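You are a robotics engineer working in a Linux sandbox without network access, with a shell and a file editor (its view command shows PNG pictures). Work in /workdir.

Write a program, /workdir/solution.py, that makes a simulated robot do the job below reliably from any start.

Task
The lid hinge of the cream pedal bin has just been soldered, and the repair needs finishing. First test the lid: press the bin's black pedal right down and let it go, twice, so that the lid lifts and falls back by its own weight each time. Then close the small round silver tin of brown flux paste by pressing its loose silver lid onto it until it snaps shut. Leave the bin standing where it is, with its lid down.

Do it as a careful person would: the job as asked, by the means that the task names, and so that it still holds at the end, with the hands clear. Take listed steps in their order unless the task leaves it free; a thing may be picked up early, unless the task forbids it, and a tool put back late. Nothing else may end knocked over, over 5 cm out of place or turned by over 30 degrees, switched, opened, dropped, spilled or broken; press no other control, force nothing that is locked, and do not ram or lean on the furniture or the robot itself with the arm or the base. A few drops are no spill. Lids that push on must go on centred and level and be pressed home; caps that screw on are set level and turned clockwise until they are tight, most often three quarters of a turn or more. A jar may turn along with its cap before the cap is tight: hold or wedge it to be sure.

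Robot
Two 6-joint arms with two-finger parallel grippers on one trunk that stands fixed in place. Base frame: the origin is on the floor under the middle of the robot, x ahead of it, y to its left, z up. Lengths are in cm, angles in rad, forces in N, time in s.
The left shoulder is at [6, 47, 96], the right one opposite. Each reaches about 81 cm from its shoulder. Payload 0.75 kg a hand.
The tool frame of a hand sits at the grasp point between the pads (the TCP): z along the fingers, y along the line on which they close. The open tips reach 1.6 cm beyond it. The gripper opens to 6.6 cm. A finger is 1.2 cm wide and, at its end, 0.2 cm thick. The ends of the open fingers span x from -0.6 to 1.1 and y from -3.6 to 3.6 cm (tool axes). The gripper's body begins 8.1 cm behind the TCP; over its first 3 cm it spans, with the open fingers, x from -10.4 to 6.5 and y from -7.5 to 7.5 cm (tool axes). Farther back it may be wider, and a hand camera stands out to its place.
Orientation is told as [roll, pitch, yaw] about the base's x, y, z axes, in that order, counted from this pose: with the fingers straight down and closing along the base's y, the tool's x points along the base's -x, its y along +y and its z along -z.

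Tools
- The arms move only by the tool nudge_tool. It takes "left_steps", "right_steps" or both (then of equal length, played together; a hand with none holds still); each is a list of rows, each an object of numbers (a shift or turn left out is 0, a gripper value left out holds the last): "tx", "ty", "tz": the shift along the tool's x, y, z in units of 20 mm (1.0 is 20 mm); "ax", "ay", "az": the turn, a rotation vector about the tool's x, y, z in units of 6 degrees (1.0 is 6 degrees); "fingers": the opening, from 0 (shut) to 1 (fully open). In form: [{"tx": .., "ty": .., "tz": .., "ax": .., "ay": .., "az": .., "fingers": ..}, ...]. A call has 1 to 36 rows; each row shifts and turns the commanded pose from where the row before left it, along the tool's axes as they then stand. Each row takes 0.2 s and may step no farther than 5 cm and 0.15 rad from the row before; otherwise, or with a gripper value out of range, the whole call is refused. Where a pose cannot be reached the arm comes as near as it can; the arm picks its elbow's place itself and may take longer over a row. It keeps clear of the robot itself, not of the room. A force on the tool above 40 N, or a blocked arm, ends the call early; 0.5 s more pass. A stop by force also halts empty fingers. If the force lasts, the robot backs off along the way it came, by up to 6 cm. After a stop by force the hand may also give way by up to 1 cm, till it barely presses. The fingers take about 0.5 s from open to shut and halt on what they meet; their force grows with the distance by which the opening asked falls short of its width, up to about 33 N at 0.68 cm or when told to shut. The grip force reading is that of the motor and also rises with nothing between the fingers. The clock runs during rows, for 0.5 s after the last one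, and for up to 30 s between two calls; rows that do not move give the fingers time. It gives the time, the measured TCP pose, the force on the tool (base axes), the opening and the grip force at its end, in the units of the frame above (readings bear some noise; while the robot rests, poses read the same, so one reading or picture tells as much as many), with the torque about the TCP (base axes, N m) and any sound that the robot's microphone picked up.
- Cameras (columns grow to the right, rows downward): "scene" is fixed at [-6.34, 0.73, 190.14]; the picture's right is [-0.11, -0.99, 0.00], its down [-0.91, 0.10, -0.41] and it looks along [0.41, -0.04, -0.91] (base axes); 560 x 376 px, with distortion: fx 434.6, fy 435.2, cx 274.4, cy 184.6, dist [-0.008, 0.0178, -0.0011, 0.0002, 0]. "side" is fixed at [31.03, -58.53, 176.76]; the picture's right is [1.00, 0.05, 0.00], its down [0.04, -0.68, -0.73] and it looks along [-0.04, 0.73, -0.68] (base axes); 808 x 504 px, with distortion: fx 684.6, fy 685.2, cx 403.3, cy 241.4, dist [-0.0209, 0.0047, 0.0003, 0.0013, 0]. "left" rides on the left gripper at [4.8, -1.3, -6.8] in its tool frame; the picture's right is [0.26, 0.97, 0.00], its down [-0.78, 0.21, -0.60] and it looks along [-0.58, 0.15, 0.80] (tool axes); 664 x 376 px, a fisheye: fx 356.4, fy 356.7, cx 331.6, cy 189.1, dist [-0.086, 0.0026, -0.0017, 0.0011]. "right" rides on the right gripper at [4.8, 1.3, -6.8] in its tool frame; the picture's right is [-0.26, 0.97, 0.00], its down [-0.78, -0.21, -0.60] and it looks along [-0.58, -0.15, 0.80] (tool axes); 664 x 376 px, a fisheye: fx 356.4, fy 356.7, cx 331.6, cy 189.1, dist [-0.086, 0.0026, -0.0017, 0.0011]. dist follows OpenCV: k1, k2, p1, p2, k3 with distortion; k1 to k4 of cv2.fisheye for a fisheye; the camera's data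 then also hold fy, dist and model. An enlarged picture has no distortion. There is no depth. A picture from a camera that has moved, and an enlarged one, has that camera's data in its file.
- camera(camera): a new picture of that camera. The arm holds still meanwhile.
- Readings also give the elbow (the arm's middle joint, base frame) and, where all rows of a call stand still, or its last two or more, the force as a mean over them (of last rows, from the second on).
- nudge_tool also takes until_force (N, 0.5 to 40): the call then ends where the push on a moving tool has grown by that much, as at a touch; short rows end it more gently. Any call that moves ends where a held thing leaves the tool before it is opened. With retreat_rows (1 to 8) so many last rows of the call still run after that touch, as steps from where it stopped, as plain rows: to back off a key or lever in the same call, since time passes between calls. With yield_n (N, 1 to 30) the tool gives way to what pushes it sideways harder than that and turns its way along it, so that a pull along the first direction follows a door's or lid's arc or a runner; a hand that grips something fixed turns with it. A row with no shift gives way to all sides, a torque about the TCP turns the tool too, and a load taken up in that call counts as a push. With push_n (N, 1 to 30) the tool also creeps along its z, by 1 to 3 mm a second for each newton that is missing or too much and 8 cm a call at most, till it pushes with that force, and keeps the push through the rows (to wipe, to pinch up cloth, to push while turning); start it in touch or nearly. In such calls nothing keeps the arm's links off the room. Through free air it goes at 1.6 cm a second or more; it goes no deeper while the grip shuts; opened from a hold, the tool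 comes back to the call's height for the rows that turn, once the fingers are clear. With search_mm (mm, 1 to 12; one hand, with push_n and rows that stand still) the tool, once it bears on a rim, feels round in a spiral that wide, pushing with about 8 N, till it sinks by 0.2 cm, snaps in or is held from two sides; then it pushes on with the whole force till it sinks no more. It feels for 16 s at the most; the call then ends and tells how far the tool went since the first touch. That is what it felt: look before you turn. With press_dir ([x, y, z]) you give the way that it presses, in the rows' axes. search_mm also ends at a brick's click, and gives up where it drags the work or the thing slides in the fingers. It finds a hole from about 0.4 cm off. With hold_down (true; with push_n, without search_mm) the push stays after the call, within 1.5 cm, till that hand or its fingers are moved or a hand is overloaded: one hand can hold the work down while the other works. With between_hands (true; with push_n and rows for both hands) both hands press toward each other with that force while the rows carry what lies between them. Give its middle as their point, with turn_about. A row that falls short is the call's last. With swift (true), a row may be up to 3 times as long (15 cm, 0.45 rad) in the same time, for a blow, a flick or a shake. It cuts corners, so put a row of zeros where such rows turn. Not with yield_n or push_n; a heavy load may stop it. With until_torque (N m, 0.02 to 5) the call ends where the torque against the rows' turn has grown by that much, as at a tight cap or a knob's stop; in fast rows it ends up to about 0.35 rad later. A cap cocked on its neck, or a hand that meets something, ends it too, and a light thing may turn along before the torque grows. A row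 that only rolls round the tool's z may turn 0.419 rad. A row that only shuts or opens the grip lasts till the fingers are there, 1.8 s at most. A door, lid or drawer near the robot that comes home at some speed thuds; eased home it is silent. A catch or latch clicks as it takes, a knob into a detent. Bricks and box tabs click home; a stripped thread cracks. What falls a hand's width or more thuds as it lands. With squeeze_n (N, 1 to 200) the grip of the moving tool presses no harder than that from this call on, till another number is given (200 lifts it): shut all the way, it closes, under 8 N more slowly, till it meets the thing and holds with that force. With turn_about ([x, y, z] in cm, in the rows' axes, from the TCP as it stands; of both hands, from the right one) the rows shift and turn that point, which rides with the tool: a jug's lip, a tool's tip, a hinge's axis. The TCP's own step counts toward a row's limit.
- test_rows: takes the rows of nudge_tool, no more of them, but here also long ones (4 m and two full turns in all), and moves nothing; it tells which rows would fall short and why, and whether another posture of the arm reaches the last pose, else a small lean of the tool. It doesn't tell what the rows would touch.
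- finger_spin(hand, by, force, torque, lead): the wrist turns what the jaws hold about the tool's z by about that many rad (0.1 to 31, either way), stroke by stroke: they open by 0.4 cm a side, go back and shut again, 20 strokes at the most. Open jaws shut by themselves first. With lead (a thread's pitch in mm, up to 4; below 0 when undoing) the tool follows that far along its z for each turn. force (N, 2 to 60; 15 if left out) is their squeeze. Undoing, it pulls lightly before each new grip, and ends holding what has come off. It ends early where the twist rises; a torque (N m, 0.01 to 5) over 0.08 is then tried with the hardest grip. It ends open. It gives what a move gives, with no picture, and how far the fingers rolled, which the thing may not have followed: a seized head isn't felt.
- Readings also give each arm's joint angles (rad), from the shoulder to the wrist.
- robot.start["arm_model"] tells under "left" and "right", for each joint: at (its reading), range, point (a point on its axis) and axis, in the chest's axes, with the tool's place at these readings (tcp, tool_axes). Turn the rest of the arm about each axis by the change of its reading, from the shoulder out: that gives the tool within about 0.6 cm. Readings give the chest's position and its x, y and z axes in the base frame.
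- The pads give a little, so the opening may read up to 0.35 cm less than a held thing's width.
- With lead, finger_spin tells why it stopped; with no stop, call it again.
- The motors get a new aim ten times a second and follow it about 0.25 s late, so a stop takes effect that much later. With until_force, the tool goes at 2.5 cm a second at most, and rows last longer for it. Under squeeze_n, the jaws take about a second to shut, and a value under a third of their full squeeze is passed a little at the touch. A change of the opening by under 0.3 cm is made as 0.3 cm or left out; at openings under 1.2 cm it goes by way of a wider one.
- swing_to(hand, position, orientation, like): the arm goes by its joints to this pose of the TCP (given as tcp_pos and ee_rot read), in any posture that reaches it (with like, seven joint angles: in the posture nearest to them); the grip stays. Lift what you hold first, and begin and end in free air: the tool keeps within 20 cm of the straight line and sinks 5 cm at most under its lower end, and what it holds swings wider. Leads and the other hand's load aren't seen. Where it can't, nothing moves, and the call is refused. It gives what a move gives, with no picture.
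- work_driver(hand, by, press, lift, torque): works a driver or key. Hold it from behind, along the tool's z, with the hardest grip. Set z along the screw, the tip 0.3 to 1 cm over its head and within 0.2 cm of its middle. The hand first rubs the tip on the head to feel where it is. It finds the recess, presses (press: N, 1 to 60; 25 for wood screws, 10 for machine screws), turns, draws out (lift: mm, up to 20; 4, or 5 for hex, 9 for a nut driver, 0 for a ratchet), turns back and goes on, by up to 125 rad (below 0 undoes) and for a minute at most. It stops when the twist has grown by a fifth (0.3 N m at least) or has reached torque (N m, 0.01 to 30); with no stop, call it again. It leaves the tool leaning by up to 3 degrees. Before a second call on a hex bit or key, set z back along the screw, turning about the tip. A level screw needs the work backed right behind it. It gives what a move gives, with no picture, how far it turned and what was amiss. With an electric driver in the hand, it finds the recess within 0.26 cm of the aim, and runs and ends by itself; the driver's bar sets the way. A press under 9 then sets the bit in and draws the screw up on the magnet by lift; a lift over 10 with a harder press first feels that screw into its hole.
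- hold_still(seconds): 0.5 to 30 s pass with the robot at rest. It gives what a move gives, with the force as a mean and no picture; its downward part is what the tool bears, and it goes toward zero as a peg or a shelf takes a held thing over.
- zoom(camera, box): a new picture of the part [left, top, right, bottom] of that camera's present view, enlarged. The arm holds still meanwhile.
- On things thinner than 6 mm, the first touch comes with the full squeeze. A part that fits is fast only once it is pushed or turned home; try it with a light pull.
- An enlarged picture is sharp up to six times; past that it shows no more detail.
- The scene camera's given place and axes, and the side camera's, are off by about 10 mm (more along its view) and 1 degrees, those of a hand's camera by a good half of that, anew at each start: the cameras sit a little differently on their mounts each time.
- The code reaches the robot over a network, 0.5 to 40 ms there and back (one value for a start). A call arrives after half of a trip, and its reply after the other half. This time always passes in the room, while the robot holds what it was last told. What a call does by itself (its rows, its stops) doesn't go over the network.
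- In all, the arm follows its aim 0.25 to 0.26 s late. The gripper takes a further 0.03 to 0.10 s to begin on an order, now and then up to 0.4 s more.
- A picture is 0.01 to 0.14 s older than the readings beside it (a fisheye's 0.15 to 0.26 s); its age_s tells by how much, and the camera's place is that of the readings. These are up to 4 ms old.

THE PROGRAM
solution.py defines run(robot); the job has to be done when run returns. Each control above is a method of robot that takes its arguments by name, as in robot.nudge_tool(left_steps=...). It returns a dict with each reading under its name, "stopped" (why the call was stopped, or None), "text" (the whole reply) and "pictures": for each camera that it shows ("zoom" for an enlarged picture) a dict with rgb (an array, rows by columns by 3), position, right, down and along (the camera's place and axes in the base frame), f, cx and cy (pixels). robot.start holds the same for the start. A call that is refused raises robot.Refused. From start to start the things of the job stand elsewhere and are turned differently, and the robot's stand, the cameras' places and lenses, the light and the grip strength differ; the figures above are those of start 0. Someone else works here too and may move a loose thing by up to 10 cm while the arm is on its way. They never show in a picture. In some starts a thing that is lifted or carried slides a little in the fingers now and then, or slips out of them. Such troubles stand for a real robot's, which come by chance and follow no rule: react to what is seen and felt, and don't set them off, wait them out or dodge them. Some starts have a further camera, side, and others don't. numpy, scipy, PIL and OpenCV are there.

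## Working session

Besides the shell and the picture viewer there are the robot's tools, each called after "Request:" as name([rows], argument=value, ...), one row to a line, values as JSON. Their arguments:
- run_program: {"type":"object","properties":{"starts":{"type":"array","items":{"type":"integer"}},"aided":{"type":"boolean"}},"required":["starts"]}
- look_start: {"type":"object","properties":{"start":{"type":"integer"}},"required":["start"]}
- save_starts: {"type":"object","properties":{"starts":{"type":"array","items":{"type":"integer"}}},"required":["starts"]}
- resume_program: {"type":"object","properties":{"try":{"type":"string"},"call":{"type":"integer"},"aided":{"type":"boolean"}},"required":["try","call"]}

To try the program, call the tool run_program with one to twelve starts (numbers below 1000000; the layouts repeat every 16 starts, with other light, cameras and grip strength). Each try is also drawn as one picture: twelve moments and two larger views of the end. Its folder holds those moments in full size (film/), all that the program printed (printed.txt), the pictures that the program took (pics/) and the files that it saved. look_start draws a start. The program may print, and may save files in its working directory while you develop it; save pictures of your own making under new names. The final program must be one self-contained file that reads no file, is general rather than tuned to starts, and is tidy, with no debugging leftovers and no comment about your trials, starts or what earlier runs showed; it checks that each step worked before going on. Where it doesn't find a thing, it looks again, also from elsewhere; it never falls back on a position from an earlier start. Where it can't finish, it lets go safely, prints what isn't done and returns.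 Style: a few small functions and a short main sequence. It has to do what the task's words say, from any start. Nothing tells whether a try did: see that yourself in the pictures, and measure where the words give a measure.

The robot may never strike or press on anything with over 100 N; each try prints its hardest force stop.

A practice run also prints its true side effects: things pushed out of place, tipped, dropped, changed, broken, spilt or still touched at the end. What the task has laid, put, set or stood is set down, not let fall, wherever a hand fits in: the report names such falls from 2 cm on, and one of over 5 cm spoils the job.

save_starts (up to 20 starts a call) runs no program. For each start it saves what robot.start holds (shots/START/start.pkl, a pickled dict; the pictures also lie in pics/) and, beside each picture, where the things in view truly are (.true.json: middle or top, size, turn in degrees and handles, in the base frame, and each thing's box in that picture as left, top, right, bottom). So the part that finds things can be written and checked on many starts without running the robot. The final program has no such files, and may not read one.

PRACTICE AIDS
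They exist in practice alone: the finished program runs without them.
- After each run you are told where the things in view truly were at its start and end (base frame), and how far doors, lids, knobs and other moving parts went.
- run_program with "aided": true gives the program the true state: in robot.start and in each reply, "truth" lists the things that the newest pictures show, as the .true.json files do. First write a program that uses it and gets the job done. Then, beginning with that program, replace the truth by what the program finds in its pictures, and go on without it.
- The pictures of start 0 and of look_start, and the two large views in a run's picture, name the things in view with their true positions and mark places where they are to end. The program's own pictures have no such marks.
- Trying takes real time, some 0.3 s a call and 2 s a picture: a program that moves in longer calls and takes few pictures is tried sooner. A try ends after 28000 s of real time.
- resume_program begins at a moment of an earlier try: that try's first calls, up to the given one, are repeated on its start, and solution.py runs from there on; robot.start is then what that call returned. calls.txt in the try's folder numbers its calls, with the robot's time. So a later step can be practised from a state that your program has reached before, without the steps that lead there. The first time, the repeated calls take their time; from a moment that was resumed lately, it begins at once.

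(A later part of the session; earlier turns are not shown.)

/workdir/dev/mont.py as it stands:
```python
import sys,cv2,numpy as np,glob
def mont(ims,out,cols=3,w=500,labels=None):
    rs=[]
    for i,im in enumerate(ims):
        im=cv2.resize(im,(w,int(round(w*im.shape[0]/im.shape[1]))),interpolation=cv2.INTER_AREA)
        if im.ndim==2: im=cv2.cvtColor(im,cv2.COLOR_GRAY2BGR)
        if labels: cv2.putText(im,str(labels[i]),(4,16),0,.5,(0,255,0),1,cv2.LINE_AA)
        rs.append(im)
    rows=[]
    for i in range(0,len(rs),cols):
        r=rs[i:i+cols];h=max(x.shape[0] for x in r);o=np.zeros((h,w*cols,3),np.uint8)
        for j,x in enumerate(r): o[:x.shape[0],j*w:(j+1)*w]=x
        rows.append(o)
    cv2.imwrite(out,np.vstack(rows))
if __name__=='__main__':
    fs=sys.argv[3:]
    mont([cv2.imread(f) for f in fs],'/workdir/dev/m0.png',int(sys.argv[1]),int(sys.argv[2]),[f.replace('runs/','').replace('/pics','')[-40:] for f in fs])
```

```bash
cd /workdir && sed -n 380,710p solution.py
```

```text
            self.move(self.aim.at + unit(flat(target - self.at)) * min(0.7 * off, 0.25) - down * UP)
        raise Trouble("the hand did not get down to its place")

    def press(self, step, force, done):
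        """Push down step by step, up to that force, until done(how far the last step went)."""
        for _ in range(30):
            before = self.at[2]
            self.move(self.aim.at - step * UP)
            if self.push > force or done(before - self.at[2]):
                return

    def let_go(self):
        """Take any pressure off, open the fingers and lift them clear."""
        self.move(self.aim.at + max(0, (self.at - self.aim.at)[2]) * UP)
        self.fingers(1)
        self.move(self.aim.at + 5 * UP)

    def look(self):
        """A picture from the hand camera, its place and axes set right against the fingertips."""
        self.wait(0.5)
        picture = dict(self.note(self.robot.camera(camera=self.side))["pictures"][self.side])
        tip, axes = self.as_read()
        if self.reading("finger_gap") > 6:
            self.find_mount(picture)
        mount = np.median(self.mounts, 0) if self.mounts else np.zeros(3)
        skew = self.axes @ axes.T
        picture["position"] = tip + skew @ (picture["position"] + axes @ mount - tip)
        picture.update({axis: skew @ picture[axis] for axis in ("right", "down", "along")})
        for finger in finger_edges(self.reading("finger_gap"), 7):
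            hide(picture, tip + finger @ self.axes.T)
        return picture

    def find_mount(self, picture):
        """Learn where the camera sits from where the fingertips show in its picture."""
        (tip, axes), edges = self.as_read(), finger_edges(self.reading("finger_gap"), 1.5)
        for guess in [*self.mounts[-1:], np.zeros(3), *np.eye(3), *-np.eye(3)]:
            x, _, share = fit_edges(picture, darkness(against_wood(picture)),
                                    lambda x: tip + (edges - guess - x) @ axes.T, np.ones(3), 1.0)
            if share > 0.9:
                self.mounts.append(guess + x)
                return

    def level_by(self, thing):
        """Learn the hand's skew from a thing that lies flat; gives that thing's pose set right."""
        skew = self.as_read().axes.T @ righting(thing) @ self.axes
        if Rotation.from_matrix(skew).magnitude() > 0.2:
            return thing
        self.skew = skew
        return Pose(self.at + righting(thing) @ (thing.at - self.at), np.eye(3))

    def withdraw(self):
        """Let go, draw back and go to the side, out of the cameras' way."""
        if self.at[2] < BENCH + 12:
            self.let_go()
            self.move(self.aim.at - 10 * self.axes[:, 2])
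        if np.linalg.norm(self.rest - self.aim.at) > 2:
            self.move(self.rest, FINGERS_DOWN, stride=4)


# ---------------------------------------------------------------- finding things

def by_fixed_camera(robot, camera, kind):
    """A thing's rough pose from a fixed camera, checked in an enlarged picture, or None."""
    picture = robot.camera(camera=camera)["pictures"][camera]
    for guess in candidates(picture, kind, WORK_MIDDLE, WORK_HALF):
        half = 10 * pixels_per_cm(picture, guess.at)
        middle = np.clip(project(picture, guess.at), half, np.array(picture["rgb"].shape[1::-1]) - half)
        box = np.int32([*middle - half, *middle + half]).tolist()
        if measure(robot.zoom(camera=camera, box=box)["pictures"]["zoom"], kind, guess, expected=False):
            return guess
    return None


def by_hand_camera(hand, kind):
    """A thing's rough pose from views along the bench's near edge, or None."""
    for x, y, yaw, tilt in SURVEY:
        hand.move(np.array([x, y * hand.sign, BENCH + 21]), leaning(yaw * hand.sign, tilt), stride=4)
        thing = spot(hand.look(), kind)
        if thing:
            break
    hand.withdraw()
    return thing and Pose(flat(thing.at) + (BENCH + HEIGHT[kind]) * UP, thing.axes)


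def search(hands, kind):
    """Look for a thing with one camera after another. From above, the bin's tab passes for the pedal."""
    robot = hands[0].robot
    fixed = [name for name in ("scene", "side") if name in robot.start["pictures"] and kind != "pedal"]
    looks = chain((by_fixed_camera(robot, name, kind) for name in fixed),
                  (by_hand_camera(hand, kind) for hand in hands))
    return next(filter(None, looks), None)


def approach(hand, kind, thing, yaw, views, lies_flat=False):
    """Close in on a thing, measuring it anew from each view: (back, away) in tool axes, and tilt."""
    for back, away, tilt in views:
        axes = leaning(yaw, tilt)
        hand.move(thing.at + axes @ [back, 0, -away], axes)
        picture = hand.look()
        seen = spot(picture, kind, thing.at, (16, 16)) or measure(picture, kind, thing, lean=0.3)
        if seen is None or apart(seen.at, thing.at) > 1.5 + 0.4 * away:
            raise Trouble(f"the {kind} is not where it was seen")
        thing = hand.level_by(seen) if lies_flat else seen
    return thing


def nearest(hands, place):
    return min(hands, key=lambda hand: apart(hand.shoulder, place))


# ---------------------------------------------------------------- the pedal

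def work_pedal(hand, pedal):
    """Press the pedal to its stop, let it go and wait for the bin's lid to land. True if it was heard."""
    tread = pedal.at + 0.3 * pedal.axes[:, 0]
    hand.fingers(0)
    hand.move(tread + 1.8 * UP)
    hand.sink(tread + 0.8 * UP, 0.4)
    hand.heard = ""
    hand.press(0.5, 34, lambda sunk: sunk < 0.1 and hand.at[2] < tread[2] - 1.8)
    travel = tread[2] - hand.at[2]
    hand.move(tread + 8 * UP + 2 * pedal.axes[:, 0])
    for _ in range(6):
        if "thud" not in hand.heard:
            hand.wait(1)
    hand.fingers(1)
    if travel < 1.8 or (travel > 3.9 and "click" not in hand.heard):
        raise Trouble("the pedal did not go right down")
    return "thud" in hand.heard


def test_bin_lid(hands, landings):
    """Work the pedal until landings has two entries; gives the pedal's pose."""
    pedal = search(hands, "pedal")
    if pedal is None:
        raise Trouble("the pedal is nowhere to be seen")
    hand = nearest(hands, pedal.at)
    yaw = bearing(0.75 * unit(flat(pedal.at - hand.shoulder)) - pedal.axes[:, 0])
    pedal = approach(hand, "pedal", pedal, yaw, PEDAL_VIEWS)
    while len(landings) < 2:
        landings.append(work_pedal(hand, pedal))
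        pedal = approach(hand, "pedal", pedal, yaw, PEDAL_VIEWS[-1:])
    if pedal.at[2] < BENCH + HEIGHT["pedal"] - 1.5:
        raise Trouble("the pedal has not come back up")
    return pedal


# ---------------------------------------------------------------- the tin

def posture(hand, place, pedal, other, tilts=TILTS):
    """Yaw and tilt to work at a place: in easy reach, clear of the bin, the pedal and the other thing."""
    straight = bearing(place - hand.shoulder)

    def cost(choice):
        axes = leaning(*choice)
        body, fingers = place + HAND_BODY @ axes.T, place + OPEN_FINGERS @ axes.T
        room = [(52 - np.linalg.norm(place + WRIST @ axes.T - hand.shoulder)) / 4,
                apart(body, pedal.at - PEDAL_TO_BIN * pedal.axes[:, 0]).min() - RADIUS["bin"] - 2,
                apart(fingers, pedal.at).min() - 7, apart(fingers, other).min() - 4]
        return abs(choice[0] - straight) + choice[1] - 2 * np.minimum(room, 0).sum()

    return min(product(straight + np.linspace(-1.6, 1.6, 17), tilts), key=cost)


def overlap(lid, tin):
    return apart(lid.at, tin.at) < RADIUS["lid"] + RADIUS["tin"] - 0.2


def close_views(tilt):
    return [(5, 14, tilt), (2.5, 7, tilt), (0.7, 3.2, tilt)]


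def pick_up(hand, lid, depth=0.45):
    """Grip the lid by its sides, the fingertips that far below its top, and lift it a little."""
    hand.move(lid.at + 1.2 * UP)
    hand.sink(lid.at - depth * UP, 0.2)
    hand.fingers(0)
    if hand.holds_lid():
        hand.carry_to(hand.at)
    if not hand.holds_lid():
        raise Trouble("the fingers did not get hold of the lid")
    hand.heard = ""


def lay_down(hand, place):
    """Set the held lid on the bench."""
    hand.carry_to(hand.at)
    hand.carry_to(place)
    hand.sink(flat(place) + (hand.bench + 0.25) * UP, 1.0)


def held_lid(hand, picture):
    """The pose of the lid between the fingers; it is marked as hiding what lies behind it."""
    lid = measure({**picture, "clear": np.ones_like(picture["clear"])}, "lid",
                  Pose(hand.at + 0.6 * UP, np.eye(3)), lean=0.2)
    if lid is None or not hand.holds_lid():
        raise Trouble("the lid has slipped")
    edge = outline("lid", lid, picture["position"])
    hide(picture, np.vstack([edge, edge - HEIGHT["lid"] * lid.axes[:, 2]]))
    return lid


def line_up(hand, tin, axes):
    """Bring the held lid level and centred just over the tin, watching both; gives the tin's pose."""
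    hand.carry_to(tin.at, axes)
    hand.sink(tin.at + 1.9 * UP, 0.3)
    for height, tolerance in ((1.9, 0.15), (1.1, 0.1)):
        picture = hand.look()
        lid = held_lid(hand, picture)
        tin = measure(picture, "tin", tin, lean=0.01, rise=0.2)
        if tin is None:
            raise Trouble("the tin is not where it was seen")
        target = tin.at + height * UP + hand.at - lid.at
        if slant(lid) > 0.04:
            hand.move(hand.aim.at + 0.5 * UP, righting(lid) @ hand.aim.axes @ hand.skew)
        hand.sink(target, tolerance)
    return tin


def fit_lid(hand, lid, tin, pedal):
    """Carry the lid to the tin, press it on and let go; gives where it should now be."""
    yaw, tilt = posture(hand, tin.at, pedal, lid.at)
    tin = approach(hand, "tin", tin, yaw, close_views(tilt), lies_flat=True)
    hand.bench, skew_at_tin = tin.at[2] - HEIGHT["tin"], hand.skew
    lid_yaw, _ = posture(hand, lid.at, pedal, tin.at, [tilt])
    lid = approach(hand, "lid", lid, lid_yaw, close_views(tilt), lies_flat=True)
    if overlap(lid, tin):
        hand.skew = skew_at_tin
        return lid
    pick_up(hand, lid)
    hand.skew = skew_at_tin
    try:
        tin = line_up(hand, tin, leaning(yaw, tilt))
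    except Trouble:
        if hand.holds_lid():
            lay_down(hand, lid.at)
        raise
    seat = hand.at - 0.55 * UP
    hand.sink(seat, 1.0)
    hand.press(0.25, 24, lambda sunk: "snap" in hand.heard and sunk < 0.05 or hand.at[2] < seat[2] - 0.6)
    hand.let_go()
    return Pose(tin.at + 0.2 * UP, tin.axes)


def inspect_lid(hand, lid, pedal):
    """Measure a lid that may lie aslant, with the fingers clear of what it leans on."""
    tilts = TILTS if "snap" in hand.heard else [0.1]
    for view in range(3):
        yaw, tilt = posture(hand, lid.at, pedal, lid.at - 6 * flat(lid.axes[:, 2]), tilts)
        lid = approach(hand, "lid", lid, yaw, [close_views(tilt)[view]])
    return lid


def sits_level(hand, lid):
    return slant(lid) < 0.13 and lid.at[2] > hand.bench + 1.2


def press_with_fingertips(hand, lid):
    """Press home a lid that lies loose on the tin."""
    middle = lid.at + 0.8 * flat(hand.axes[:, 2])
    hand.fingers(0)
    hand.move(middle + 1.8 * UP)
    hand.sink(middle + 0.4 * UP, 0.2)
    hand.press(0.25, 26, lambda sunk: "snap" in hand.heard and sunk < 0.05)
    hand.move(middle + 5 * UP)
    hand.fingers(1)


def lift_off_if_askew(hand, lid):
    """Lay a lid that leans on the tin, or rides on its rim, aside for a fresh attempt."""
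    height = lid.at[2] - hand.bench
    if slant(lid) > 0.08 or height > HEIGHT["tin"] + HEIGHT["lid"] - 0.1:
        pick_up(hand, lid, depth=np.clip(height - 0.4, 0.45, 1.0))
        lay_down(hand, lid.at + 8 * unit(flat(hand.rest - lid.at)))


def close_tin(hands, pedal):
    """Put the lid on the tin, unless it lies there already, and make sure that it has snapped shut."""
    lid, tin = search(hands, "lid"), search(hands, "tin")
    lid, tin = lid or tin, tin or lid  # where only one of them shows, the other may lie on or under it
    if lid is None:
        raise Trouble("the tin and its lid are nowhere to be seen")
    hand = nearest(hands, (lid.at + tin.at) / 2)
    if not overlap(lid, tin):
        lid = fit_lid(hand, lid, tin, pedal)
    lid = inspect_lid(hand, lid, pedal)
    if sits_level(hand, lid) and "snap" not in hand.heard:
        press_with_fingertips(hand, lid)
        lid = inspect_lid(hand, lid, pedal)
    if sits_level(hand, lid) and "snap" in hand.heard:
        return True
    lift_off_if_askew(hand, lid)
    raise Trouble("the lid is not shut on the tin")


# ---------------------------------------------------------------- the job

def clear_hands(hands):
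    for hand, _ in product(hands, range(2)):
        with suppress(Trouble, hand.robot.Refused):
            hand.withdraw()


def keep_trying(step, hands, *known):
    """Repeat a step until it works, with the hands clear after each attempt. Gives its result or None."""
    for _ in range(ATTEMPTS):
        try:
            return step(hands, *known)
        except (Trouble, hands[0].robot.Refused) as trouble:
            print(f"Trouble: {trouble}.")
        finally:
            clear_hands(hands)
    return None


def run(robot):
    hands, landings = [Hand(robot, "left"), Hand(robot, "right")], []
    clear_hands(hands)
    pedal = keep_trying(test_bin_lid, hands, landings)
    if pedal is None:
        print(f"Not done: the lid test ({len(landings)} of 2 presses made) and closing the tin.")
    elif not keep_trying(close_tin, hands, pedal):
        print("Not done: the tin is not snapped shut.")
    elif not all(landings):
        print("The tin is shut, but the lid test is in doubt: the bin's lid was not heard to land each time.")
    else:
        print("Done: the bin's lid is tested twice and the tin is snapped shut.")
```

```bash
cd /workdir && python3 dev/mont.py 4 400 $(for d in runs/021_start*; do ls $d/pics/*_left.png | tail -1; done); for d in runs/021_start*; do echo $d $(grep -ci snap $d/calls.txt) $(grep -ci thud $d/calls.txt); done; head -5 runs/021_start32014/calls.txt | cut -c1-200
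```

```text
runs/021_start16005 0 0
runs/021_start16007 0 0
runs/021_start16012 0 0
runs/021_start16014 0 0
runs/021_start32005 0 0
runs/021_start32007 0 0
runs/021_start32012 0 0
runs/021_start32014 0 0
runs/021_start48001 0 0
runs/021_start48003 0 0
runs/021_start48006 0 0
runs/021_start48010 0 0
1 1.8 s nudge_tool
2 4.3 s nudge_tool
3 5.3 s hold_still
4 5.4 s camera
5 9.3 s nudge_tool
```

View /workdir/dev/m0.png

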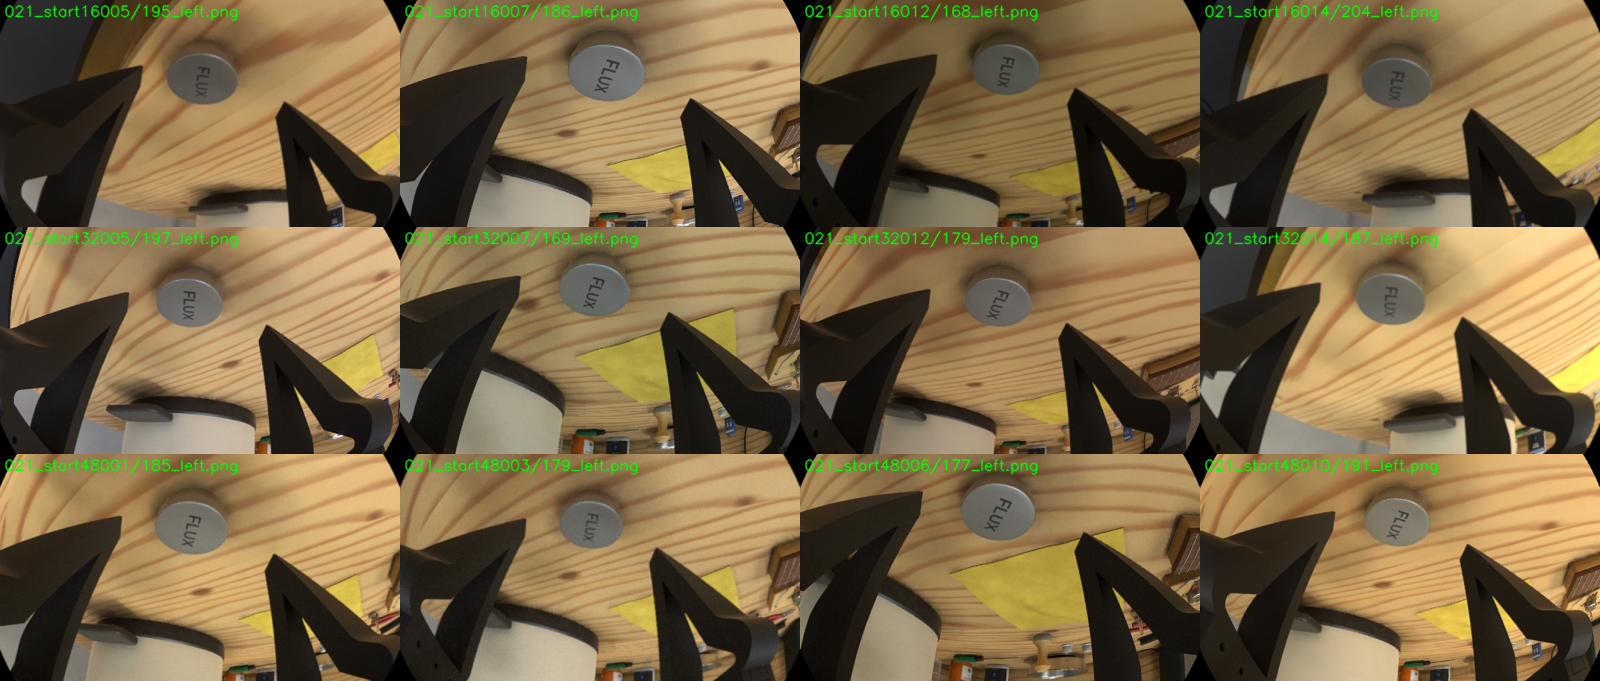

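View /workdir/runs/021_start32014/film.png

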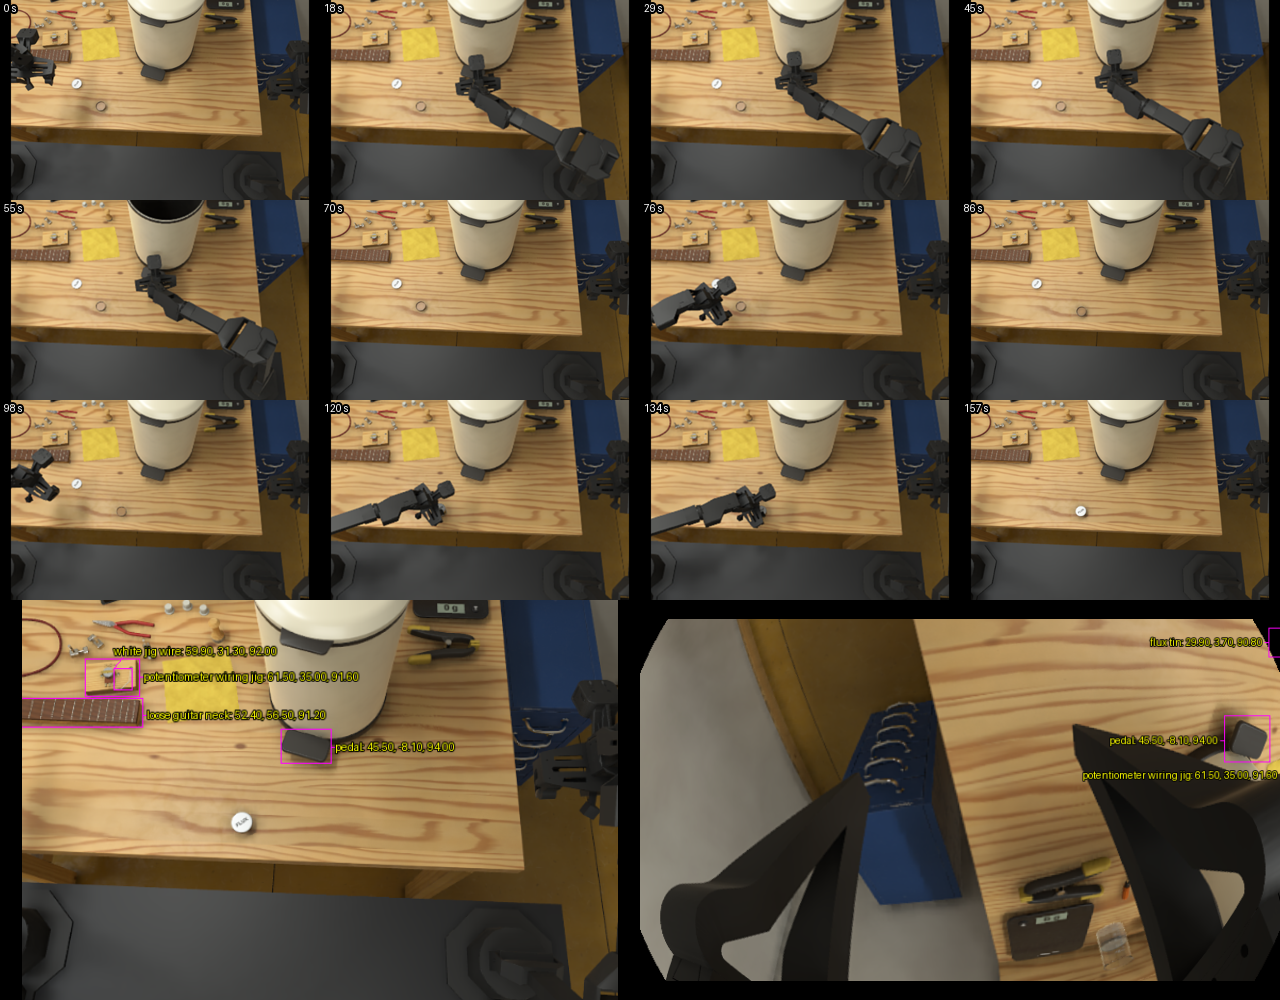

